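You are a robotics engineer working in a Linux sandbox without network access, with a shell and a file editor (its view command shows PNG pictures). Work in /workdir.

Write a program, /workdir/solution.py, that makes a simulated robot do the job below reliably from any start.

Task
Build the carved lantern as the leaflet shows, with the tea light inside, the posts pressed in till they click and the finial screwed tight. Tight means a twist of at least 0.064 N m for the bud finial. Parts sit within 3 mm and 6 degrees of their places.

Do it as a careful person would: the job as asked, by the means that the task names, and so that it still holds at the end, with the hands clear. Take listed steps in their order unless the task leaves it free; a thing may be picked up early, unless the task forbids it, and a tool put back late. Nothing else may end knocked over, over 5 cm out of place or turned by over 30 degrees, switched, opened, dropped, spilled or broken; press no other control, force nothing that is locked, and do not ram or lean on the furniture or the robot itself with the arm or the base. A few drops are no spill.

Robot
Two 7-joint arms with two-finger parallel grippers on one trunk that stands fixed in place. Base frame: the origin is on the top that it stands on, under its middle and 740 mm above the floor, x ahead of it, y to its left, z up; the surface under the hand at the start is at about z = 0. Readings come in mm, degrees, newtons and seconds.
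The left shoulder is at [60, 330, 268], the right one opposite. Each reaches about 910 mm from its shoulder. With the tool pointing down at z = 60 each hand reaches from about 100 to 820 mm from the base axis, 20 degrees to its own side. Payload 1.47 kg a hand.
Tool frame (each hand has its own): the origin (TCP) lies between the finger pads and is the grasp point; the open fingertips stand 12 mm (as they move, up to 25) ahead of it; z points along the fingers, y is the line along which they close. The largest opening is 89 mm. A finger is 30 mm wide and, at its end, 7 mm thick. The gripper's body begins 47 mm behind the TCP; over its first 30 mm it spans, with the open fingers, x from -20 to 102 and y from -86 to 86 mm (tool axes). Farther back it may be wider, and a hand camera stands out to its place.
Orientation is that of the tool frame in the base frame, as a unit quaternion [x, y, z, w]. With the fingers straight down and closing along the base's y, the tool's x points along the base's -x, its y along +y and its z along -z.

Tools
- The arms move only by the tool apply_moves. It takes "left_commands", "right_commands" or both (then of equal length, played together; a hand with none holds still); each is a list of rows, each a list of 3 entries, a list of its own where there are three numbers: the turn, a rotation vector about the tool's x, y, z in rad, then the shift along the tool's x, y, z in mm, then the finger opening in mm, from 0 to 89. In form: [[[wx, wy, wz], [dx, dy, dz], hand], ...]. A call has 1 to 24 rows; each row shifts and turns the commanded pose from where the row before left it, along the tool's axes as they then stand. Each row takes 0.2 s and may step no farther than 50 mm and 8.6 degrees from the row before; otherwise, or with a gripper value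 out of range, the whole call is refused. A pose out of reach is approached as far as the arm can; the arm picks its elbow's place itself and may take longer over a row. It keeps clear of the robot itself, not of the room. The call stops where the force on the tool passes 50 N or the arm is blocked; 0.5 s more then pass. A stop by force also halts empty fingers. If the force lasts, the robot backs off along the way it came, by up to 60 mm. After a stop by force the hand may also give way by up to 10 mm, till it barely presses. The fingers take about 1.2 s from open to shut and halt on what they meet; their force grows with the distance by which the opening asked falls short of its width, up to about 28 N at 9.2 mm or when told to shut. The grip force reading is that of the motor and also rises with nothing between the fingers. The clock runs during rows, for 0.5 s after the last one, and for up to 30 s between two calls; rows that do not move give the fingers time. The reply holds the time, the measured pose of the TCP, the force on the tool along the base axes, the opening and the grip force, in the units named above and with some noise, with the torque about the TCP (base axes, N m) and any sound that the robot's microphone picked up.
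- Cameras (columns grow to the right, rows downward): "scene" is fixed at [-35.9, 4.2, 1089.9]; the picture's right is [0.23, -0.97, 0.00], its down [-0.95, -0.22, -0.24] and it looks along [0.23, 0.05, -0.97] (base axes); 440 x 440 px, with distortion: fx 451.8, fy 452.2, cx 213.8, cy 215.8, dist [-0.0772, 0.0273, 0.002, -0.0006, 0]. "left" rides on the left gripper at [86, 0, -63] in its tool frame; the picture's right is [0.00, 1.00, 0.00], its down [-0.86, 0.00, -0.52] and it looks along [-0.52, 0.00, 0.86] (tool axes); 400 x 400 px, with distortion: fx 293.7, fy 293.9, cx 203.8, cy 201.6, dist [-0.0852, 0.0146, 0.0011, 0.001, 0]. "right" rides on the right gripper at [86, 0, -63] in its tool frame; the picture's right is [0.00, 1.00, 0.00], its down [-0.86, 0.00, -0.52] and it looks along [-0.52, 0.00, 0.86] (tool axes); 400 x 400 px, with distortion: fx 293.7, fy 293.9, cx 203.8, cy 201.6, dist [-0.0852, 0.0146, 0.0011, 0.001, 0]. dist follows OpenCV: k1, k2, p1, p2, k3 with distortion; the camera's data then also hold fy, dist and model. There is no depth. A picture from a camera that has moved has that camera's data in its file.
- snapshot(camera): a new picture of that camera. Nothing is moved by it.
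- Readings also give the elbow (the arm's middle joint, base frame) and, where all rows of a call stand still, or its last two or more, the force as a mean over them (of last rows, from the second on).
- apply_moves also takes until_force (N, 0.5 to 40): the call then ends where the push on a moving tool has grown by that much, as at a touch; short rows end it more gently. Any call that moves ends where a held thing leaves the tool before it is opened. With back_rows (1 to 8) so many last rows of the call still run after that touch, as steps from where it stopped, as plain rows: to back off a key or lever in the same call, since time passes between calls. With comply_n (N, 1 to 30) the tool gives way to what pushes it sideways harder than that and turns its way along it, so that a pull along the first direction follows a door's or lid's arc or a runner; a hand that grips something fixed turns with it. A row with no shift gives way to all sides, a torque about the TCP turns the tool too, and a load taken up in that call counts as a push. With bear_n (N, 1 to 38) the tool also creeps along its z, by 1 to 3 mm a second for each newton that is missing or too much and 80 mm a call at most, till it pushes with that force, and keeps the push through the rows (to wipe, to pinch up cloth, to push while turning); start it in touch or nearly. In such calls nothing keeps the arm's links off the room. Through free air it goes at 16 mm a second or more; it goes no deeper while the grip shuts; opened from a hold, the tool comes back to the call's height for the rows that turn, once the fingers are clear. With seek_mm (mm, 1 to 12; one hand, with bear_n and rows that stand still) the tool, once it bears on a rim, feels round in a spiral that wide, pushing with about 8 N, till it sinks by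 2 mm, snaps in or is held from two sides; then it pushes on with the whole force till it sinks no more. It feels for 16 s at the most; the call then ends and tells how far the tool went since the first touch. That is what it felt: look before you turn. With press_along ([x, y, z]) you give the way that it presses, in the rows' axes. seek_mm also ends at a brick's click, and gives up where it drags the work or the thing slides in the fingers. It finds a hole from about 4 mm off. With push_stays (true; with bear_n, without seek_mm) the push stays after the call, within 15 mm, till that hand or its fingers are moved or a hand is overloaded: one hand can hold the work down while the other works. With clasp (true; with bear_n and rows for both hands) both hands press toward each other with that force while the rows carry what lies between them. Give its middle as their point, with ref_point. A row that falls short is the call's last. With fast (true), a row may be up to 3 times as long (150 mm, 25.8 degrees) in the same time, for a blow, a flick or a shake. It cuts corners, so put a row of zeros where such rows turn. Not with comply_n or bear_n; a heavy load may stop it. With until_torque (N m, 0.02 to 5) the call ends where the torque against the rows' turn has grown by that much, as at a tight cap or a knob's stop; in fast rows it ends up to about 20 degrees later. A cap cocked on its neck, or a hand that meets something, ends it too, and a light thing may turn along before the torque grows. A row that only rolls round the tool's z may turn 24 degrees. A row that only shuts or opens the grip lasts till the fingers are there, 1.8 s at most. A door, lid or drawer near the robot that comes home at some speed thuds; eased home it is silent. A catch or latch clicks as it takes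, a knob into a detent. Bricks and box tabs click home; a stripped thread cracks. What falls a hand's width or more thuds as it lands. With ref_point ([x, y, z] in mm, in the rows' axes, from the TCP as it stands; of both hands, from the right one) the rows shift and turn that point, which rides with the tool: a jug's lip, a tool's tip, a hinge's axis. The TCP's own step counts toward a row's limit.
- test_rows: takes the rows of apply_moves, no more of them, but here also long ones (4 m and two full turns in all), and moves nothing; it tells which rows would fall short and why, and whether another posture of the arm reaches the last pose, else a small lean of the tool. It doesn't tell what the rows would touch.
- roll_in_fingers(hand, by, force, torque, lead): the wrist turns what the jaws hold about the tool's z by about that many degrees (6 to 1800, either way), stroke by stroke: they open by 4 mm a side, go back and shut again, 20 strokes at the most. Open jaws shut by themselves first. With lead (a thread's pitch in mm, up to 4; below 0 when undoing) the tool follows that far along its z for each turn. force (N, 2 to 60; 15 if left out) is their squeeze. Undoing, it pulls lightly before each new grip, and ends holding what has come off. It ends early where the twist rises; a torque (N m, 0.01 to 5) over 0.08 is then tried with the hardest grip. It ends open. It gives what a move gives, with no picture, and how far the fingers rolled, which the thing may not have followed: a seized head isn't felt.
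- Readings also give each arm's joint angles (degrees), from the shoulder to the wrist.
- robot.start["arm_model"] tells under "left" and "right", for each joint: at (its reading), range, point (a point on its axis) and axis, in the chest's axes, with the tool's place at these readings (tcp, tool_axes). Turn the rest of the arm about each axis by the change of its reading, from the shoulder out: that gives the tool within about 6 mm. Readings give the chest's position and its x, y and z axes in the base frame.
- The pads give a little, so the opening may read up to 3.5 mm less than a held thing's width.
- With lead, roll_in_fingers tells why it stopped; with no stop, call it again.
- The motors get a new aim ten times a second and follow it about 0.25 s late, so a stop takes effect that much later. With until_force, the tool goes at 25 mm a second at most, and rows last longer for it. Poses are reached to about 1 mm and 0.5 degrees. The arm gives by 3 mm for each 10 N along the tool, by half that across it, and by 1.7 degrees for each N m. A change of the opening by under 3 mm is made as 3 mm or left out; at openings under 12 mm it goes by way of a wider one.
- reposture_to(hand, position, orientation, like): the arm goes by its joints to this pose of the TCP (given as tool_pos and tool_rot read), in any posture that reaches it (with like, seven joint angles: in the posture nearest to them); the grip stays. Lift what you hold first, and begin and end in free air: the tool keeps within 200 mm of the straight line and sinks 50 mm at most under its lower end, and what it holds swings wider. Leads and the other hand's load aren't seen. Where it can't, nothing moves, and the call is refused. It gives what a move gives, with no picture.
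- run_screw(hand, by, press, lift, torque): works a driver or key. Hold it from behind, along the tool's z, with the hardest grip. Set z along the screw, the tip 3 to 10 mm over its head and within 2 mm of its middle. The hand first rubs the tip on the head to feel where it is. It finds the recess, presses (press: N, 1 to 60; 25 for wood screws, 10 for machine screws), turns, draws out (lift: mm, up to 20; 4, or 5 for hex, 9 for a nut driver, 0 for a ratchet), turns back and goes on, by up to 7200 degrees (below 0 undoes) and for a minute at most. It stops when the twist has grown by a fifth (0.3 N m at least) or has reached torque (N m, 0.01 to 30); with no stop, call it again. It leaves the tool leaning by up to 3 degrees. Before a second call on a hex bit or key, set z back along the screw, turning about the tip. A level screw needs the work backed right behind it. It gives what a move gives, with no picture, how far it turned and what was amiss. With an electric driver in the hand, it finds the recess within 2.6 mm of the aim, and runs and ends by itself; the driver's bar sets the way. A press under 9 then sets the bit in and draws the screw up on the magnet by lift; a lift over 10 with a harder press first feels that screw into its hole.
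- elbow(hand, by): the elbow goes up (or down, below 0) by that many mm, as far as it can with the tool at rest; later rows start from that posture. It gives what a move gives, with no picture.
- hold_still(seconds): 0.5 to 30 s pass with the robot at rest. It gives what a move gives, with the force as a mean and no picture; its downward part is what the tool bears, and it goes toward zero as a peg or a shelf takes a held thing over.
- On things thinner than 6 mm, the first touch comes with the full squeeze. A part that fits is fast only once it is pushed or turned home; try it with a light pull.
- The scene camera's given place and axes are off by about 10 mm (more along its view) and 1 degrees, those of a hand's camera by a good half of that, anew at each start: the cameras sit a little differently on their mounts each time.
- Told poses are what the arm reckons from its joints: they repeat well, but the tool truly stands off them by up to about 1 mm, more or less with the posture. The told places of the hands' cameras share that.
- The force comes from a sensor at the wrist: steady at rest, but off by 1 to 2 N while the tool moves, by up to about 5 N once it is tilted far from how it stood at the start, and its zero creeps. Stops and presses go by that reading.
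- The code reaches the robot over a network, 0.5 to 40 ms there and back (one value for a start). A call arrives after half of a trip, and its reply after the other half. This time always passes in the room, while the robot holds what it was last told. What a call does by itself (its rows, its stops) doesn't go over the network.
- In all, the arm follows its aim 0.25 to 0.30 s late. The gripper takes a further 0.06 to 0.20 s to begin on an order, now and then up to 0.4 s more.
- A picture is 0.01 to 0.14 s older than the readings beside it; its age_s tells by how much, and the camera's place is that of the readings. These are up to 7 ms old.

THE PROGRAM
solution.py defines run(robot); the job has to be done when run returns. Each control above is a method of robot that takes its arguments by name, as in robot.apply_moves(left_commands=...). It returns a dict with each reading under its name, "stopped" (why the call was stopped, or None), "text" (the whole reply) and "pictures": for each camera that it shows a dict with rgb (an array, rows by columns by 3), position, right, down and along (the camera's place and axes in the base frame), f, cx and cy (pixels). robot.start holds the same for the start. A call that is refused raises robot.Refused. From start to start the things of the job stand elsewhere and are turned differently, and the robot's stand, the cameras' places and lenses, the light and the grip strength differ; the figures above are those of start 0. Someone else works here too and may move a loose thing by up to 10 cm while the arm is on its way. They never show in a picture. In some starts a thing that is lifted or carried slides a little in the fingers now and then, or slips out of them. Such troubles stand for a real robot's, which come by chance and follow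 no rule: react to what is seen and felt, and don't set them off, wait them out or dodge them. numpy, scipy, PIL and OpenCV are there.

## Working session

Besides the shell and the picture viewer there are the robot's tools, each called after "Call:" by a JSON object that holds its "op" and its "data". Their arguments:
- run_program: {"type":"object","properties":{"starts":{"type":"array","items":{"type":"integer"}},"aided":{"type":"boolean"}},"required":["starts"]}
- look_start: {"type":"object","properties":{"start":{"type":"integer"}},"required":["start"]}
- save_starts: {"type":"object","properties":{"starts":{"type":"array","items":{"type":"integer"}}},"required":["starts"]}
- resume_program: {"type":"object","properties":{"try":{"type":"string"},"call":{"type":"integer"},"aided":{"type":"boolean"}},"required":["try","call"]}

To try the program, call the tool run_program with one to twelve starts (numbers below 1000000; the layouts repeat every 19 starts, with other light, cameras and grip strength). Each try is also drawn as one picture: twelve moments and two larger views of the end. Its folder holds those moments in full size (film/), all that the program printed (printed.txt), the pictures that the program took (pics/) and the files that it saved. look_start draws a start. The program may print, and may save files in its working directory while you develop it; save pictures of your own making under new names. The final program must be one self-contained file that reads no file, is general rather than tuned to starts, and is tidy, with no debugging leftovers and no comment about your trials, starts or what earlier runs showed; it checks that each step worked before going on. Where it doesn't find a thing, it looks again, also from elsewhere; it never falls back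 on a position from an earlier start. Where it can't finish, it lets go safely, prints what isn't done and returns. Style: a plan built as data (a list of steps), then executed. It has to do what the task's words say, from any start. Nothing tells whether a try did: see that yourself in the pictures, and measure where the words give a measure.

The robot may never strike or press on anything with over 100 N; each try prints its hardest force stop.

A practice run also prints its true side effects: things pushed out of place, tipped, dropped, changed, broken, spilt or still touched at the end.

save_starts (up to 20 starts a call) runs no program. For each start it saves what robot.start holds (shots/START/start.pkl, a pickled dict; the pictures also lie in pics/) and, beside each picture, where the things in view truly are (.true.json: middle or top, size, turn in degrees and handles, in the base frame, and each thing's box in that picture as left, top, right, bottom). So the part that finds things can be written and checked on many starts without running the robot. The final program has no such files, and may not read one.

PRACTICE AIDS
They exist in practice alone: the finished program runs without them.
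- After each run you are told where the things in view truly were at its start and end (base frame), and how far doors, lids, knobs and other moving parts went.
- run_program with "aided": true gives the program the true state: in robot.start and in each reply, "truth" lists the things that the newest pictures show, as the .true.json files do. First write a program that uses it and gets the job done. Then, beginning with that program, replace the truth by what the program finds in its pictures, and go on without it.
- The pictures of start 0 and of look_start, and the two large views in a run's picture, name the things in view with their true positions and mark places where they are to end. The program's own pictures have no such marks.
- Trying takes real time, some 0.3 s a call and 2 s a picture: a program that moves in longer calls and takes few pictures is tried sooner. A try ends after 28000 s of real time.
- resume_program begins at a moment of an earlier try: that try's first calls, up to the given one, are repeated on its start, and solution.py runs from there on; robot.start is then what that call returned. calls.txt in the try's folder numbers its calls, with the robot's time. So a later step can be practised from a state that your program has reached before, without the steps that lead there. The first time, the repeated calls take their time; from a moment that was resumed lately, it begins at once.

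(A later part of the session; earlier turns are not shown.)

Call:
{"op": "run_program", "data": {"starts": [5,6,7,8,11,12], "aided": true}}

```text
start 5: the program ran to its end; ended at 529 s after 341 calls; force stops 0; side effects: none; picture: runs/028_start5/film.png
truly, at the start (base frame, mm): lantern base middle [228.0, -28.0, 13.0], turned 10.0 degrees; brass candle cup middle [453.0, -9.0, 9.0], turned 43.0 degrees; battery tea light middle [180.0, -179.0, 19.0], turned -76.0 degrees; pierced panel middle [281.0, -190.0, 57.0], turned -90.0 degrees; pierced panel middle [333.0, -190.0, 57.0], turned -90.0 degrees; pierced panel middle [385.0, -190.0, 57.0], turned -90.0 degrees; pierced panel middle [437.0, -190.0, 57.0], turned -90.0 degrees; top frame middle [221.0, -362.0, 7.0], turned -114.0 degrees; lantern roof middle [362.0, 250.0, 39.0], turned 63.0 degrees; grooved post middle [281.0, 110.0, 74.0], turned -90.0 degrees; grooved post middle [333.0, 110.0, 74.0], turned -90.0 degrees; grooved post middle [385.0, 110.0, 74.0], turned -90.0 degrees; grooved post middle [437.0, 110.0, 74.0], turned -90.0 degrees; bud finial middle [361.0, -66.0, 15.0], turned -17.0 degrees; carved lantern leaflet middle [614.0, -19.0, 133.0], turned -89.0 degrees; round petal middle [404.0, 438.0, 10.0], turned -89.0 degrees
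truly, at the end (base frame, mm): lantern base middle [228.0, -28.0, 13.0], turned 10.0 degrees; brass candle cup middle [453.0, -9.0, 9.0], turned 41.0 degrees; battery tea light middle [177.0, -178.0, 19.0], turned -76.0 degrees; pierced panel middle [235.0, -159.0, 15.0], turned 176.0 degrees; pierced panel middle [333.0, -120.0, 52.0], turned 90.0 degrees; pierced panel middle [385.0, -190.0, 57.0], turned -90.0 degrees; pierced panel middle [437.0, -190.0, 57.0], turned -90.0 degrees; top frame middle [223.0, -354.0, 7.0], turned -110.0 degrees; lantern roof middle [363.0, 251.0, 39.0], turned 63.0 degrees; grooved post middle [281.0, 110.0, 74.0], turned -90.0 degrees; grooved post middle [333.0, 158.0, 32.0], turned 90.0 degrees; grooved post middle [385.0, 110.0, 74.0], turned -90.0 degrees; grooved post middle [437.0, 110.0, 74.0], turned -90.0 degrees; bud finial middle [361.0, -66.0, 15.0], turned -17.0 degrees
cup [453.  -9.  27.] -> [([453.0, -9.0, 9.0], 0, [0.0, 18.0])]
tea light [ 180. -178.  164.] -> [([180.0, -178.0, 19.0], 0, [0.0, 37.0])]
top frame [ 221. -362.   43.] -> [([223.0, -354.0, 7.0], 0, [0.0, 14.0])]
roof [361. 250. 163.] -> [([363.0, 250.0, 39.0], 0, [0.0, 77.0])]
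post [282. 110.  89.] -> []
panel [ 332. -190.   94.] -> [([333.0, -120.0, 52.0], 107, [-1.0, 105.0])]
post [332. 110. 138.] -> [([333.0, 158.0, 32.0], 91, [20.0, 45.0])]
panel [ 280. -191.   81.] -> [([235.0, -159.0, 15.0], 90, [0.0, 31.0]), ([333.0, -120.0, 52.0], 107, [-1.0, 105.0])]

start 6: the program ran to its end; ended at 488 s after 335 calls; force stops 0; side effects: none; picture: runs/028_start6/film.png
truly, at the start (base frame, mm): lantern base middle [272.0, 19.0, 13.0], turned -125.0 degrees; brass candle cup middle [416.0, 43.0, 9.0], turned 78.0 degrees; battery tea light middle [451.0, -68.0, 19.0], turned -179.0 degrees; pierced panel middle [231.0, -140.0, 57.0], turned -90.0 degrees; pierced panel middle [283.0, -140.0, 57.0], turned -90.0 degrees; pierced panel middle [335.0, -140.0, 57.0], turned -90.0 degrees; pierced panel middle [387.0, -140.0, 57.0], turned -90.0 degrees; top frame middle [432.0, -294.0, 7.0], turned -85.0 degrees; lantern roof middle [254.0, 347.0, 39.0], turned 53.0 degrees; grooved post middle [231.0, 160.0, 74.0], turned -90.0 degrees; grooved post middle [283.0, 160.0, 74.0], turned -90.0 degrees; grooved post middle [335.0, 160.0, 74.0], turned -90.0 degrees; grooved post middle [387.0, 160.0, 74.0], turned -90.0 degrees; bud finial middle [119.0, 94.0, 15.0], turned 137.0 degrees; carved lantern leaflet middle [583.0, 20.0, 133.0], turned -90.0 degrees; round petal middle [419.0, 488.0, 10.0], turned 89.0 degrees
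truly, at the end (base frame, mm): lantern base middle [272.0, 19.0, 13.0], turned -125.0 degrees; brass candle cup middle [416.0, 42.0, 9.0], turned 78.0 degrees; battery tea light middle [451.0, -68.0, 19.0], turned 180.0 degrees; pierced panel middle [231.0, -111.0, 69.0], turned -90.0 degrees; pierced panel middle [283.0, -140.0, 57.0], turned -90.0 degrees; pierced panel middle [335.0, -140.0, 57.0], turned -90.0 degrees; pierced panel middle [387.0, -140.0, 57.0], turned -90.0 degrees; top frame middle [428.0, -317.0, 7.0], turned -95.0 degrees; lantern roof middle [254.0, 346.0, 39.0], turned 52.0 degrees; grooved post middle [231.0, 160.0, 74.0], turned -90.0 degrees; grooved post middle [283.0, 160.0, 74.0], turned -90.0 degrees; grooved post middle [385.0, 206.0, 11.0], turned 180.0 degrees; grooved post middle [471.0, 246.0, 11.0], turned -23.0 degrees; bud finial middle [119.0, 94.0, 15.0], turned 137.0 degrees; carved lantern leaflet middle [583.0, 20.0, 133.0], turned -90.0 degrees
cup [416.  43.  31.] -> [([416.0, 42.0, 9.0], 0, [0.0, 18.0])]
tea light [451. -68. 121.] -> [([451.0, -68.0, 19.0], 0, [0.0, 37.0])]
top frame [ 432. -295.  101.] -> [([428.0, -317.0, 7.0], 0, [0.0, 14.0])]
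roof [254. 346.  30.] -> [([254.0, 346.0, 39.0], 0, [0.0, 77.0])]
post [335. 159. 126.] -> [([387.0, 206.0, 11.0], 90, [0.0, 22.0])]
panel [ 231. -139.   88.] -> [([231.0, -111.0, 69.0], 36, [3.0, 135.0])]
post [387. 160. 144.] -> [([385.0, 206.0, 11.0], 90, [0.0, 22.0]), ([471.0, 246.0, 11.0], 90, [0.0, 22.0])]
panel [ 335. -140.  100.] -> [([231.0, -111.0, 69.0], 36, [3.0, 135.0])]

start 7: the program ran to its end; ended at 587 s after 367 calls; force stops 0; side effects: none; picture: runs/028_start7/film.png
truly, at the start (base frame, mm): lantern base middle [244.0, 18.0, 13.0], turned -91.0 degrees; brass candle cup middle [411.0, 61.0, 9.0], turned 94.0 degrees; battery tea light middle [433.0, -9.0, 19.0], turned 100.0 degrees; pierced panel middle [231.0, -140.0, 57.0], turned -90.0 degrees; pierced panel middle [283.0, -140.0, 57.0], turned -90.0 degrees; pierced panel middle [335.0, -140.0, 57.0], turned -90.0 degrees; pierced panel middle [387.0, -140.0, 57.0], turned -90.0 degrees; top frame middle [272.0, -317.0, 7.0], turned 17.0 degrees; lantern roof middle [278.0, 316.0, 39.0], turned 139.0 degrees; grooved post middle [231.0, 160.0, 74.0], turned -90.0 degrees; grooved post middle [283.0, 160.0, 74.0], turned -90.0 degrees; grooved post middle [335.0, 160.0, 74.0], turned -90.0 degrees; grooved post middle [387.0, 160.0, 74.0], turned -90.0 degrees; bud finial middle [434.0, 254.0, 15.0], turned -38.0 degrees; carved lantern leaflet middle [583.0, 20.0, 133.0], turned -90.0 degrees; round petal middle [419.0, 488.0, 10.0], turned 89.0 degrees
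truly, at the end (base frame, mm): lantern base middle [244.0, 18.0, 13.0], turned -91.0 degrees; brass candle cup middle [411.0, 61.0, 9.0], turned 91.0 degrees; battery tea light middle [432.0, -3.0, 19.0], turned 100.0 degrees; pierced panel middle [231.0, -140.0, 57.0], turned -90.0 degrees; pierced panel middle [283.0, -140.0, 57.0], turned -90.0 degrees; pierced panel middle [328.0, -140.0, 63.0], turned -88.0 degrees; pierced panel middle [380.0, -97.0, 21.0], turned -173.0 degrees; top frame middle [302.0, -407.0, 7.0], turned 19.0 degrees; lantern roof middle [284.0, 306.0, 39.0], turned 138.0 degrees; grooved post middle [231.0, 160.0, 74.0], turned -90.0 degrees; grooved post middle [283.0, 160.0, 74.0], turned -90.0 degrees; grooved post middle [368.0, 89.0, 20.0], turned -90.0 degrees; grooved post middle [388.0, 160.0, 74.0], turned -90.0 degrees; bud finial middle [434.0, 254.0, 15.0], turned -38.0 degrees; carved lantern leaflet middle [583.0, 20.0, 133.0], turned -90.0 degrees
cup [410.  62.  29.] -> [([411.0, 61.0, 9.0], 0, [0.0, 18.0])]
tea light [431.  -8.  80.] -> [([432.0, -3.0, 19.0], 0, [0.0, 37.0])]
top frame the top frame is not where it was
roof [278. 317.  46.] -> [([284.0, 306.0, 39.0], 0, [0.0, 77.0])]
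post [333. 159. 139.] -> [([368.0, 89.0, 20.0], 99, [-2.0, 41.0])]
panel [ 336. -140.  125.] -> [([336.0, -140.0, 64.0], 12, [4.0, 124.0])]
post [387. 159.  80.] -> [([368.0, 89.0, 20.0], 99, [-2.0, 41.0])]
panel [ 388. -142.  144.] -> [([328.0, -140.0, 63.0], 14, [3.0, 123.0]), ([380.0, -97.0, 21.0], 90, [18.0, 24.0])]

start 8: the program ran to its end; ended at 476 s after 322 calls; force stops 0; side effects: none; picture: runs/028_start8/film.png
truly, at the start (base frame, mm): lantern base middle [239.0, -116.0, 13.0], turned 148.0 degrees; brass candle cup middle [426.0, 95.0, 9.0], turned 119.0 degrees; battery tea light middle [340.0, -456.0, 19.0], turned -144.0 degrees; pierced panel middle [281.0, -290.0, 57.0], turned -90.0 degrees; pierced panel middle [333.0, -290.0, 57.0], turned -90.0 degrees; pierced panel middle [385.0, -290.0, 57.0], turned -90.0 degrees; pierced panel middle [437.0, -290.0, 57.0], turned -90.0 degrees; top frame middle [198.0, -440.0, 7.0], turned -26.0 degrees; lantern roof middle [249.0, 174.0, 39.0], turned -74.0 degrees; grooved post middle [281.0, 10.0, 74.0], turned -90.0 degrees; grooved post middle [333.0, 10.0, 74.0], turned -90.0 degrees; grooved post middle [385.0, 10.0, 74.0], turned -90.0 degrees; grooved post middle [437.0, 10.0, 74.0], turned -90.0 degrees; bud finial middle [431.0, 217.0, 15.0], turned 12.0 degrees; carved lantern leaflet middle [633.0, -130.0, 133.0], turned -90.0 degrees; round petal middle [469.0, 338.0, 10.0], turned 89.0 degrees
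truly, at the end (base frame, mm): lantern base middle [239.0, -116.0, 13.0], turned 148.0 degrees; brass candle cup middle [425.0, 93.0, 9.0], turned 123.0 degrees; battery tea light middle [351.0, -437.0, 19.0], turned -148.0 degrees; pierced panel middle [281.0, -290.0, 57.0], turned -90.0 degrees; pierced panel middle [333.0, -290.0, 57.0], turned -90.0 degrees; pierced panel middle [385.0, -286.0, 63.0], turned -90.0 degrees; pierced panel middle [437.0, -290.0, 57.0], turned -90.0 degrees; top frame middle [187.0, -457.0, 7.0], turned -34.0 degrees; lantern roof middle [250.0, 175.0, 39.0], turned -74.0 degrees; grooved post middle [281.0, 11.0, 74.0], turned -90.0 degrees; grooved post middle [371.0, -52.0, 11.0], turned -115.0 degrees; grooved post middle [385.0, 10.0, 74.0], turned -90.0 degrees; grooved post middle [437.0, 10.0, 74.0], turned -90.0 degrees; bud finial middle [431.0, 217.0, 15.0], turned 12.0 degrees; carved lantern leaflet middle [633.0, -130.0, 133.0], turned -90.0 degrees
cup [427.  95.  64.] -> [([425.0, 93.0, 9.0], 0, [0.0, 18.0])]
tea light [ 340. -456.   30.] -> [([351.0, -437.0, 19.0], 0, [0.0, 37.0])]
top frame [ 198. -440.  118.] -> [([187.0, -457.0, 7.0], 0, [0.0, 14.0])]
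roof [250. 175.  38.] -> [([250.0, 175.0, 39.0], 0, [0.0, 77.0])]
post [281.  10.  42.] -> []
panel [ 385. -291.  162.] -> [([385.0, -286.0, 63.0], 11, [4.0, 123.0])]
post [333.  10. 142.] -> [([371.0, -52.0, 11.0], 90, [0.0, 22.0])]
panel [ 438. -291.   50.] -> [([385.0, -286.0, 63.0], 11, [4.0, 123.0])]

start 11: the program ran to its end; ended at 582 s after 373 calls; force stops 0; side effects: none; picture: runs/028_start11/film.png
truly, at the start (base frame, mm): lantern base middle [232.0, -10.0, 13.0], turned -178.0 degrees; brass candle cup middle [420.0, -11.0, 9.0], turned 97.0 degrees; battery tea light middle [493.0, 92.0, 19.0], turned 125.0 degrees; pierced panel middle [281.0, -190.0, 57.0], turned -90.0 degrees; pierced panel middle [333.0, -190.0, 57.0], turned -90.0 degrees; pierced panel middle [385.0, -190.0, 57.0], turned -90.0 degrees; pierced panel middle [437.0, -190.0, 57.0], turned -90.0 degrees; top frame middle [383.0, -449.0, 7.0], turned 129.0 degrees; lantern roof middle [274.0, 297.0, 39.0], turned -61.0 degrees; grooved post middle [281.0, 110.0, 74.0], turned -90.0 degrees; grooved post middle [333.0, 110.0, 74.0], turned -90.0 degrees; grooved post middle [385.0, 110.0, 74.0], turned -90.0 degrees; grooved post middle [437.0, 110.0, 74.0], turned -90.0 degrees; bud finial middle [470.0, 189.0, 15.0], turned 28.0 degrees; carved lantern leaflet middle [633.0, -30.0, 133.0], turned -90.0 degrees; round petal middle [404.0, 438.0, 10.0], turned -89.0 degrees
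truly, at the end (base frame, mm): lantern base middle [232.0, -10.0, 13.0], turned -178.0 degrees; brass candle cup middle [423.0, -8.0, 9.0], turned 94.0 degrees; battery tea light middle [491.0, 101.0, 19.0], turned 92.0 degrees; pierced panel middle [281.0, -121.0, 52.0], turned 90.0 degrees; pierced panel middle [333.0, -191.0, 57.0], turned -90.0 degrees; pierced panel middle [385.0, -190.0, 57.0], turned -90.0 degrees; pierced panel middle [437.0, -190.0, 57.0], turned -90.0 degrees; top frame middle [379.0, -452.0, 7.0], turned 129.0 degrees; lantern roof middle [273.0, 298.0, 39.0], turned -61.0 degrees; grooved post middle [266.0, 190.0, 11.0], turned 117.0 degrees; grooved post middle [316.0, 145.0, 28.0], turned -90.0 degrees; grooved post middle [385.0, 110.0, 74.0], turned -90.0 degrees; grooved post middle [437.0, 110.0, 74.0], turned -90.0 degrees; bud finial middle [470.0, 189.0, 15.0], turned 28.0 degrees
cup [419. -11.  46.] -> [([423.0, -8.0, 9.0], 0, [0.0, 18.0])]
tea light [492.  93. 112.] -> [([491.0, 101.0, 19.0], 0, [0.0, 37.0])]
top frame [ 384. -449.   55.] -> [([379.0, -452.0, 7.0], 0, [0.0, 14.0])]
roof [273. 297.  81.] -> [([273.0, 298.0, 39.0], 0, [0.0, 77.0])]
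post [280. 110. 103.] -> [([272.0, 180.0, 11.0], 90, [0.0, 22.0])]
panel [ 333. -190.   94.] -> []
post [334. 110.  88.] -> [([266.0, 190.0, 11.0], 90, [0.0, 22.0]), ([316.0, 145.0, 28.0], 72, [-5.0, 60.0])]
panel [ 282. -191.   84.] -> [([281.0, -121.0, 52.0], 107, [-1.0, 106.0])]

start 12: the program ran to its end; ended at 604 s after 382 calls; force stops 0; side effects: none; picture: runs/028_start12/film.png
truly, at the start (base frame, mm): lantern base middle [248.0, 25.0, 13.0], turned -157.0 degrees; brass candle cup middle [374.0, 225.0, 9.0], turned 157.0 degrees; battery tea light middle [165.0, -151.0, 19.0], turned 159.0 degrees; pierced panel middle [231.0, -140.0, 57.0], turned -90.0 degrees; pierced panel middle [283.0, -140.0, 57.0], turned -90.0 degrees; pierced panel middle [335.0, -140.0, 57.0], turned -90.0 degrees; pierced panel middle [387.0, -140.0, 57.0], turned -90.0 degrees; top frame middle [429.0, -302.0, 7.0], turned 44.0 degrees; lantern roof middle [228.0, 353.0, 39.0], turned 179.0 degrees; grooved post middle [231.0, 160.0, 74.0], turned -90.0 degrees; grooved post middle [283.0, 160.0, 74.0], turned -90.0 degrees; grooved post middle [335.0, 160.0, 74.0], turned -90.0 degrees; grooved post middle [387.0, 160.0, 74.0], turned -90.0 degrees; bud finial middle [447.0, 333.0, 15.0], turned 59.0 degrees; carved lantern leaflet middle [575.0, 47.0, 133.0], turned -92.0 degrees; round petal middle [419.0, 488.0, 10.0], turned 89.0 degrees
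truly, at the end (base frame, mm): lantern base middle [248.0, 25.0, 13.0], turned -157.0 degrees; brass candle cup middle [311.0, 259.0, 9.0], turned 157.0 degrees; battery tea light middle [180.0, -183.0, 19.0], turned 148.0 degrees; pierced panel middle [231.0, -140.0, 57.0], turned -90.0 degrees; pierced panel middle [283.0, -140.0, 57.0], turned -90.0 degrees; pierced panel middle [335.0, -141.0, 57.0], turned -90.0 degrees; pierced panel middle [393.0, -141.0, 57.0], turned -90.0 degrees; top frame middle [428.0, -294.0, 7.0], turned 44.0 degrees; lantern roof middle [236.0, 346.0, 42.0], turned 179.0 degrees; grooved post middle [231.0, 160.0, 74.0], turned -90.0 degrees; grooved post middle [283.0, 160.0, 74.0], turned -90.0 degrees; grooved post middle [351.0, 65.0, 11.0], turned -164.0 degrees; grooved post middle [412.0, 231.0, 11.0], turned -165.0 degrees; bud finial middle [447.0, 333.0, 15.0], turned 59.0 degrees; carved lantern leaflet middle [575.0, 47.0, 133.0], turned -92.0 degrees
cup [374. 224. 149.] -> [([311.0, 260.0, 9.0], 0, [0.0, 18.0])]
tea light [ 166. -150.  117.] -> [([180.0, -183.0, 19.0], 0, [0.0, 37.0])]
top frame [ 428. -303.   99.] -> [([428.0, -294.0, 7.0], 0, [0.0, 14.0])]
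roof [227. 353. 154.] -> [([236.0, 346.0, 42.0], 5, [-4.0, 88.0])]
post [335. 160.  87.] -> [([351.0, 65.0, 11.0], 90, [0.0, 22.0])]
panel [ 334. -142.   68.] -> []
post [387. 160.  82.] -> [([351.0, 65.0, 11.0], 90, [0.0, 22.0]), ([412.0, 231.0, 11.0], 90, [0.0, 22.0])]
panel [ 385. -142.   68.] -> [([393.0, -141.0, 57.0], 7, [4.0, 110.0])]
```

```bash
cd /workdir; cp -r src bak/src_2130; wc -l src/*
```

```text
  113 src/a_head.py
  174 src/b_shapes.py
  196 src/c_view.py
  313 src/d_hand.py
  142 src/e_find.py
   64 src/f_calib.py
  145 src/g_bench.py
  334 src/h_job.py
  247 src/i_job.py
 1728 total
```

```bash
cd /workdir; cat src/a_head.py src/b_shapes.py src/c_view.py
```

```text
"""Build the carved lantern: cup, tea light, posts, panels, top frame, roof and finial.

Lengths are in mm, angles in degrees, forces in N. A pose is a 4 x 4 matrix.
"""
import contextlib
import functools
import itertools
import math
from collections import defaultdict, namedtuple

import cv2
import numpy as np
from scipy.optimize import least_squares
from scipy.spatial import ConvexHull
from scipy.spatial.transform import Rotation


class Failed(Exception):
    """A step did not work."""


class NoWay(Failed):
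    """Neither hand has the room or the reach for something."""


class Short(Failed):
    """An arm fell short of where it was sent."""


class Blocked(Failed):
    """An arm has met something on its way."""


class Moved(Failed):
    """A thing is not where it was last seen."""

    def __init__(self, thing):
        super().__init__(f"the {thing.name} is not where it was")
        self.thing = thing


class Slipped(Failed):
    """A thing has left the fingers."""

    def __init__(self, thing):
        super().__init__(f"the {thing.name} slipped out of the fingers")


# ---------------------------------------------------------------- poses

def pose(position=(0, 0, 0), turn=(0, 0, 0)):
    """The pose with that position and rotation vector."""
    out = np.eye(4)
    out[:3, :3] = Rotation.from_rotvec(np.array(turn, float), degrees=True).as_matrix()
    out[:3, 3] = position
    return out


def at(x=0.0, y=0.0, z=0.0, yaw=0.0):
    return pose((x, y, z), (0, 0, yaw))


def pitched(angle):
    return pose(turn=(0, angle, 0))


def placed(frame, position):
    """The same orientation at another position."""
    out = frame.copy()
    out[:3, 3] = position
    return out


def along(position, y, z):
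    """The pose with that position and those axes."""
    return np.vstack([np.c_[np.cross(y, z), y, z, position], (0, 0, 0, 1)])


def carry(frame, points):
    return np.asarray(points, float) @ frame[:3, :3].T + frame[:3, 3]


def coords(frame):
    """Position and rotation vector of a pose, as six numbers."""
    return np.r_[frame[:3, 3], Rotation.from_matrix(frame[:3, :3]).as_rotvec(degrees=True)]


def yaw_of(frame):
    return math.degrees(math.atan2(frame[1, 0], frame[0, 0]))


def lean_of(frame):
    return math.degrees(math.acos(np.clip(frame[2, 2], -1, 1)))


def wrap(angle, period=360.0):
    return (angle + period / 2) % period - period / 2


def unit(vectors):
    return vectors / np.maximum(np.linalg.norm(vectors, axis=-1, keepdims=True), 1e-9)


def steps(limit, step):
    """Evenly spaced values from -limit to limit."""
    count = int(round(limit / step))
    return np.arange(-count, count + 1) * step


inv = np.linalg.inv
norm = np.linalg.norm
DOWN = pitched(180)


# ---------------------------------------------------------------- shapes of the parts

# edges: rows of point, tangent, the two faces' normals and a flag for a sharp crease.
# solids: convex bodies, each as rows of plane equations.
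Shape = namedtuple("Shape", "edges solids")


def joined(*shapes):
    return Shape(np.vstack([s.edges for s in shapes]), [b for s in shapes for b in s.solids])


def moved(shape, frame):
    turn = frame[:3, :3].T
    e = shape.edges
    edges = np.c_[carry(frame, e[:, :3]), e[:, 3:6] @ turn, e[:, 6:9] @ turn, e[:, 9:12] @ turn, e[:, 12]]
    back = inv(frame)
    return Shape(edges, [planes @ back for planes in shape.solids])


def fourfold(shape):
    return joined(*[moved(shape, at(yaw=90 * k)) for k in range(4)])


def solid(points):
    """A convex body that hides what is behind it and has no edges of its own."""
    planes = ConvexHull(np.reshape(points, (-1, 3))).equations
    return Shape(np.zeros((0, 13)), [np.unique(planes.round(5), axis=0)])


def block(xs, ys, zs):
    return solid(list(itertools.product(xs, ys, zs)))


def edge_samples(start, end, first, second, spacing):
    count = max(1, int(round(norm(end - start) / spacing)))
    shares = (np.arange(count)[:, None] + 0.5) / count
    tail = np.r_[unit(end - start), first, second, first @ second < 0.6]
    return np.c_[start + shares * (end - start), np.tile(tail, (count, 1))]


def loft(rings, spacing=4.0, convex=True):
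    """The body through anticlockwise rings of corners, listed from the bottom up."""
    rings = np.array(rings, float)
    ahead = np.roll(rings, -1, axis=1)
    faces = unit(np.cross(ahead[1:] - rings[:-1], rings[1:] - ahead[:-1]))
    cap = np.tile([0.0, 0.0, 1.0], (1, rings.shape[1], 1))
    layers = np.concatenate([-cap, faces, cap])
    edges = []
    for k, i in np.ndindex(rings.shape[:2]):
        edges.append(edge_samples(rings[k, i], ahead[k, i], layers[k, i], layers[k + 1, i], spacing))
        if k + 1 < len(rings):
            edges.append(edge_samples(rings[k, i], rings[k + 1, i], faces[k, i - 1], faces[k, i], spacing))
    return Shape(np.vstack(edges), solid(rings).solids if convex else [])


def oblong(half_x, half_y, z):
    return [(half_x, half_y, z), (-half_x, half_y, z), (-half_x, -half_y, z), (half_x, -half_y, z)]


def circle(radius, z, count=24):
    turns = np.arange(count) * 2 * np.pi / count
    return np.c_[radius * np.cos(turns), radius * np.sin(turns), np.full(count, z)]


def squared(*profile, spacing=4.0):
    return loft([oblong(half, half, z) for half, z in profile], spacing)


def turned(*profile, count=24):
    return loft([circle(radius, z, count) for radius, z in profile], 2.5)


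def opening(ring, spacing=2.5):
    """The rim of a hole in a level face."""
    ring = np.array(ring, float)
    up = np.array([0.0, 0.0, 1.0])
    edges = [edge_samples(a, b, up, unit(np.cross(up, b - a)), spacing)
             for a, b in zip(ring, np.roll(ring, -1, axis=0))]
    return Shape(np.vstack(edges), [])


PITCH = 46.0            # from the lantern's middle to a post's axis, along either side
BASE_TOP = 26.0
TENON = 16.0
SHOULDER = 124.0        # above a post's foot
POST_LENGTH = 135.0
PANEL_HEIGHT = 106.0
FRAME_TOP = 14.0
FINIAL_LENGTH = 45.0
SPIGOT = 7.5
NECK_FOOT, NECK_TOP, STUD_TOP = 45.0, 65.5, 77.0
RACK_TOP = 22.0
POST_FOOT, PANEL_FOOT = 6.0, 4.0        # in their racks
RACK_SLOTS = (-78.0, -26.0, 26.0, 78.0)


def post_shape():
    corner = [(11, 3.5), (11, 11), (3.5, 11), (3.5, 6), (-3.5, 6)]
    outline = np.vstack([carry(at(yaw=90 * k), [(x, y, 0) for x, y in corner]) for k in range(4)])
    body = loft([outline + (0, 0, TENON), outline + (0, 0, SHOULDER)], convex=False)
    level = np.abs(body.edges[:, 5]) < 0.5
    outer = np.abs(body.edges[:, :2]).max(axis=1) > 10
    ends = loft([outline + (0, 0, TENON), outline + (0, 0, SHOULDER)], 1.8, convex=False).edges
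    edges = np.vstack([body.edges[outer & ~level], ends[np.abs(ends[:, 5]) < 0.5]])
    return joined(Shape(edges, []), fourfold(block((3.5, 11), (3.5, 11), (TENON, SHOULDER))),
                  block((-6, 6), (-6, 6), (0, SHOULDER)),
                  turned((5, SHOULDER), (5, POST_LENGTH - 4), (3.3, POST_LENGTH), count=16))


def panel_shape():
    """Its faces look along x."""
    top = PANEL_HEIGHT
    rings = [oblong(3, half, z) for half, z in ((36, 0), (39, 3), (39, top - 3), (36, top))]
    coarse, fine = loft(rings, 3.5), loft(rings, 0.8).edges
    return joined(coarse, Shape(fine[np.abs(fine[:, 3]) > 0.9], []))


MORTISES = fourfold(moved(opening(oblong(6.15, 6.15, BASE_TOP), 1.8), at(PITCH, PITCH)))
BASE = joined(squared((65, 0), (65, 23), (62, BASE_TOP), spacing=7), MORTISES)
FRAME = joined(loft([oblong(61, 61, 0), oblong(61, 61, FRAME_TOP)], convex=False),
               opening(oblong(31.5, 31.5, FRAME_TOP)), fourfold(block((31.5, 61), (-61, 61), (0, FRAME_TOP))),
               fourfold(moved(opening(circle(5.3, FRAME_TOP, 16)), at(PITCH, PITCH))))
STUD = turned((3, NECK_TOP), (3, STUD_TOP - 1.5), (2, STUD_TOP), count=16)
ROOF = joined(squared((71.3, SPIGOT), (71.3, 13)), solid([oblong(62, 62, 13), oblong(12, 12, NECK_FOOT - 2)]),
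              turned((11.8, NECK_FOOT), (11.8, NECK_TOP)), STUD)
CUP = joined(turned((24, 0), (24, 18), count=36), opening(circle(19.7, 18, 36)))
LIGHT = joined(turned((19, 0), (19, 20), count=36), turned((2, 20), (3.5, 26), (0.5, 37), count=12))
FINIAL = joined(turned((12, 0), (12, 14)),
                turned((12.8, 14), (14.5, 19), (14.5, 25), (12, 32), (7.9, 38), (0.5, FINIAL_LENGTH)))
POST = post_shape()
PANEL = panel_shape()
POST_RACK = loft([oblong(104, 18, 0), oblong(104, 18, RACK_TOP)])
PANEL_RACK = loft([oblong(104, 47, 0), oblong(104, 47, RACK_TOP)])


def fingertip(width):
    """How far the fingertips stand ahead of the tool's origin at that opening."""
    return float(np.interp(width, (0, 22, 38, 50, 70, 89), (24.7, 25.3, 24.4, 22.8, 18.4, 12.3)))


def finger_shape(width):
    tip, half = fingertip(width), width / 2
    finger = joined(block((-16, 16), (half - 0.3, half + 10), (tip - 62, tip + 1)),
                    block((-19, 19), (half + 5, half + 34), (-60, tip - 30)))
    return joined(finger, moved(finger, at(yaw=180)))


def cloud(xs, ys, zs, spacing=9.0):
    """Points on the surface of a box."""
    axes = [np.linspace(low, high, 1 + math.ceil(abs(high - low) / spacing)) for low, high in (xs, ys, zs)]
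    points = np.array(list(itertools.product(*axes)))
    return points[((points == points.min(axis=0)) | (points == points.max(axis=0))).any(axis=1)]


# The wrist's centre lies this far behind the tool's origin and this far off its axis.
WRIST_BACK, WRIST_ASIDE = 247.0, 76.0
WRIST = np.vstack([circle(50, y, 16)[:, (0, 2, 1)] for y in steps(80, 16)] + [cloud((-116, -40), (-44, 44), (-45, 50), 18)])
SLEEVE = np.vstack([circle(50, -z, 12) for z in range(60, 350, 30)])
PALM = np.vstack([circle(39, -z, 20) for z in range(77, 200, 15)]
                 + [cloud((66, 102), (-16, 16), (-82, -47)), cloud((-20, 20), (-38, 38), (-77, -47)),
                    cloud((-56, -38), (-16, 16), (-140, -80))])


@functools.cache
def hand_points(width):
    """Points on the outside of the hand, in the tool frame."""
    tip, half = fingertip(width), width / 2
    finger = np.vstack([cloud((-15, 15), (half, half + 8), (tip - 40, tip)),
                        cloud((-8, 8), (half + 8, half + 13), (tip - 40, tip - 14)),
                        cloud((-19, 19), (half + 4, half + 18), (-77, tip - 38)),
                        cloud((-11, 11), (half + 18, half + 28), (tip - 52, tip - 44)),
                        cloud((-13, 13), (half + 18, 58.5 + 0.6 * half), (-77, tip - 52))])
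    return np.vstack([finger, finger * (1, -1, 1), PALM])

# ---------------------------------------------------------------- pictures and model fitting

# The hand camera's nominal pose in the tool frame.
MOUNT = placed(pitched(-31.06) @ at(yaw=90), (86, 0, -63))


class View:
    """A picture of a hand camera, with the pose of the tool that it rode on."""

    def __init__(self, picture, hand):
        self.rgb = np.asarray(picture["rgb"], np.float32)
        self.focal = np.array([picture["f"], picture["fy"]])
        self.middle = np.array([picture["cx"], picture["cy"]])
        self.dist = np.asarray(picture["dist"], float)
        told = np.eye(4)
        told[:3, :3] = Rotation.from_matrix(
            np.column_stack([picture["right"], picture["down"], picture["along"]])).as_matrix()
        self.hand = hand
        self.tool = placed(told @ inv(MOUNT), hand.tool[:3, 3])
        self.fingers = moved(finger_shape(hand.width), self.tool).solids
        smooth = cv2.GaussianBlur(self.rgb, (0, 0), 1.0)
        scale = 8 * (cv2.GaussianBlur(self.rgb.mean(axis=2), (0, 0), 2.5) + 25)[..., None]
        gx, gy = cv2.Sobel(smooth, -1, 1, 0) / scale, cv2.Sobel(smooth, -1, 0, 1) / scale
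        self.tensor = np.stack([(gx * gx).sum(2), 2 * (gx * gy).sum(2), (gy * gy).sum(2)], axis=-1)

    @property
    def camera(self):
        return self.tool @ self.hand.mount

    @property
    def eye(self):
        return self.camera[:3, 3]

    def project(self, points):
        local = (points - self.eye) @ self.camera[:3, :3]
        depth = np.maximum(local[..., 2], 1e-3)
        x, y = np.clip(local[..., 0] / depth, -1.5, 1.5), np.clip(local[..., 1] / depth, -1.5, 1.5)
        k1, k2, p1, p2, k3 = self.dist
        r2 = x * x + y * y
        radial = 1 + r2 * (k1 + r2 * (k2 + r2 * k3))
        bent = [x * radial + 2 * p1 * x * y + p2 * (r2 + 2 * x * x),
                y * radial + 2 * p2 * x * y + p1 * (r2 + 2 * y * y)]
        return np.stack(bent, axis=-1) * self.focal + self.middle

    def on_level(self, pixels, z):
        """Where the rays through these pixels meet the level z."""
        matrix = np.array([[self.focal[0], 0, self.middle[0]], [0, self.focal[1], self.middle[1]], [0, 0, 1]])
        flat = cv2.undistortPoints(np.reshape(pixels, (-1, 1, 2)).astype(float), matrix, self.dist)[:, 0]
        rays = np.c_[flat, np.ones(len(flat))] @ self.camera[:3, :3].T
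        return self.eye + rays * ((z - self.eye[2]) / rays[:, 2:])

    def inside(self, pixels, margin=4):
        size = np.array(self.rgb.shape[1::-1])
        return ((pixels > margin) & (pixels < size - 1 - margin)).all(axis=-1)

    def hidden(self, points, solids, grow=0.0):
        """Which of the points lie behind one of the solids, grown by that much."""
        rays = self.eye - points
        out = np.zeros(len(points), bool)
        for planes in solids:
            gap = points @ planes[:, :3].T + planes[:, 3] - grow
            rate = rays @ planes[:, :3].T
            cross = -gap / np.where(np.abs(rate) < 1e-9, 1e-9, rate)
            enter = np.where(rate < 0, cross, 0).max(axis=1).clip(min=0)
            out |= enter < np.where(rate >= 0, cross, 1).min(axis=1).clip(max=1)
        return out

    def visible(self, shape, frame, others):
        """The edge samples of the shape that show at that pose."""
        world = moved(shape, frame)
        e = world.edges
        rays = unit(self.eye - e[:, :3])
        first, second = (e[:, 6:9] * rays).sum(1), (e[:, 9:12] * rays).sum(1)
        keep = (first * second < 0) | ((e[:, 12] > 0) & (np.minimum(first, second) > 0.12))
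        keep &= self.inside(self.project(e[:, :3])) & (np.abs((e[:, 3:6] * rays).sum(1)) < 0.985)
        index = np.flatnonzero(keep)
        points = e[index, :3]
        lost = self.hidden(points, world.solids, -0.2) | self.hidden(points, self.fingers)
        lost |= self.hidden(points + 2 * rays[index], others, 0.6)
        return shape.edges[index[~lost]]

    def traces(self, edges, frames):
        """Pixels and picture normals of edge samples, for one pose or a stack of them."""
        turn = np.swapaxes(frames[..., :3, :3], -1, -2)
        points = edges[:, :3] @ turn + frames[..., None, :3, 3]
        pixels = self.project(points)
        tangents = unit(self.project(points + edges[:, 3:6] @ turn) - pixels)
        return pixels, tangents[..., ::-1] * (-1, 1)

    def support(self, edges, frames):
        """How well the picture's edges agree with the samples, summed for each pose."""
        pixels, normals = self.traces(edges, frames)
        cells = np.clip(np.rint(pixels).astype(int), 0, np.array(self.rgb.shape[1::-1]) - 1)
        xx, xy, yy = np.moveaxis(self.tensor[cells[..., 1], cells[..., 0]], -1, 0)
        nx, ny = normals[..., 0], normals[..., 1]
        across = np.maximum(xx * nx * nx + xy * nx * ny + yy * ny * ny, 0)
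        strength = np.sqrt(across) - np.sqrt(np.maximum(xx + yy - across, 0))
        return (np.tanh(strength.clip(min=0) / 0.1) * self.inside(pixels)).sum(axis=-1)

    def nearest_edges(self, pixels, normals, span):
        """Offset along each normal to the picture's edge, and that edge's contrast."""
        offsets = steps(span + 1.5, 0.5)
        tangents = normals[:, ::-1] * (1, -1)
        profile = 0
        for side in (-0.8, 0.0, 0.8):
            spots = (pixels + side * tangents)[:, None] + offsets[:, None] * normals[:, None]
            profile += cv2.remap(self.rgb, spots.astype(np.float32), None, cv2.INTER_CUBIC,
                                 borderMode=cv2.BORDER_REPLICATE) / 3
        slope = norm(profile[:, 3:] - profile[:, :-3], axis=2)
        places = (offsets[3:] + offsets[:-3])[1:-1] / 2
        before, here, after = slope[:, :-2], slope[:, 1:-1], slope[:, 2:]
        peaks = here * (here >= before) * (here > after)
        best = (peaks * np.exp(-0.5 * (places / (0.7 * span)) ** 2)).argmax(axis=1)
        pick = np.arange(len(best)), best
        bend = np.minimum(before[pick] - 2 * here[pick] + after[pick], -1e-6)
        shift = places[best] + 0.5 * np.clip(0.5 * (before[pick] - after[pick]) / bend, -0.5, 0.5)
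        return shift, peaks[pick] / (profile.mean(axis=(1, 2)) + 25)


# score: the share of the visible edge samples that the pictures confirm; count: how many those are.
Fit = namedtuple("Fit", "pose score count information")
INDEPENDENT_SAMPLES = 25        # neighbouring samples err alike, so more than these add nothing


def nudges(grid, pivot):
    """A stack of small motions about the pivot: all combinations of the six coordinates' values."""
    values = np.array(list(itertools.product(*[np.atleast_1d(v) for v in grid])), float)
    out = np.tile(np.eye(4), (len(values), 1, 1))
    out[:, :3, :3] = Rotation.from_rotvec(values[:, 3:], degrees=True).as_matrix()
    out[:, :3, 3] = values[:, :3] + pivot - out[:, :3, :3] @ np.asarray(pivot, float)
    return out


def search(views, shape, frame, grid, others=(), pivot=(0, 0, 0)):
    """The pose on a grid round this one at which the shape's edges show best."""
    frames = frame @ nudges(grid, pivot)
    total = np.zeros(len(frames))
    for view in views:
        edges = view.visible(shape, frame, others)
        edges = edges[::1 + len(edges) // 220]
        for start in range(0, len(frames), 1000):
            total[start:start + 1000] += view.support(edges, frames[start:start + 1000])
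    return frames[total.argmax()] if total.any() else frame


def refine(views, shape, frame, slack, others=(), pivot=(0, 0, 0), prior=None):
    """Fit the shape's edges to the pictures. slack: how far each coordinate may be off the prior."""
    slack = np.array(slack, float)
    free = np.flatnonzero(slack)
    centre = pose(pivot)
    start = (frame if prior is None else prior) @ centre
    state = coords(inv(start) @ frame @ centre)
    state[slack == 0] = 0

    def current(values):
        return start @ pose(values[:3], values[3:]) @ inv(centre)

    good, information = np.zeros(0, bool), np.zeros((len(free), len(free)))
    for span in (4.0, 3.0, 2.0, 1.5):
        gaps, slopes, contrasts = [], [], []
        now = current(state)
        probes = [current(state + 0.01 * np.eye(6)[k]) for k in free]
        for view in views:
            edges = view.visible(shape, now, others)
            if len(edges):
                pixels, normals = view.traces(edges, now)
                gap, contrast = view.nearest_edges(pixels, normals, span)
                shifts = [view.project(carry(probe, edges[:, :3])) - pixels for probe in probes]
                slopes.append(np.column_stack([(shift * normals).sum(1) / 0.01 for shift in shifts]))
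                gaps.append(gap)
                contrasts.append(contrast)
        if not gaps:
            break
        gap, slope, contrast = np.concatenate(gaps), np.vstack(slopes), np.concatenate(contrasts)
        trust = np.clip((contrast - 0.04) / 0.16, 0, 1)
        trust *= 2 * min(1.0, INDEPENDENT_SAMPLES / max(trust.sum(), 1.0))
        change = np.zeros(len(free))
        for width in span * np.array([0.8, 0.5, 0.35, 0.25, 0.25]):
            weight = trust / (1 + ((gap - slope @ change) / width) ** 2) ** 2
            information = slope.T @ (slope * weight[:, None])
            change = np.linalg.solve(information + np.diag(slack[free] ** -2.0),
                                     slope.T @ (weight * gap) - state[free] / slack[free] ** 2)
        state[free] += change
        good = (np.abs(gap - slope @ change) < 0.8) & (contrast > 0.08)
    return Fit(current(state), good.mean() if len(good) else 0.0, int(good.sum()), information)


def follow(views, shape, frame, slack, grid, others=()):
    """Fit a shape that has most likely stayed where it was, but may have moved as far as the grid reaches."""
    stayed = refine(views, shape, frame, slack, others)
    loose = [limit if np.ndim(values) == 0 else 3.0 for limit, values in zip(slack, grid)]
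    shifted = refine(views, shape, search(views, shape, frame, grid, others), loose, others)
    margin = min(0.15, 0.03 + 0.03 * norm(coords(inv(stayed.pose) @ shifted.pose)))
    print("   follow", coords(inv(frame) @ stayed.pose), round(stayed.score, 2), stayed.count, "|", coords(inv(frame) @ shifted.pose), round(shifted.score, 2), shifted.count, "SHIFT" * bool(shifted.score > stayed.score + margin))  # dev
    return shifted if shifted.score > stayed.score + margin else stayed
```

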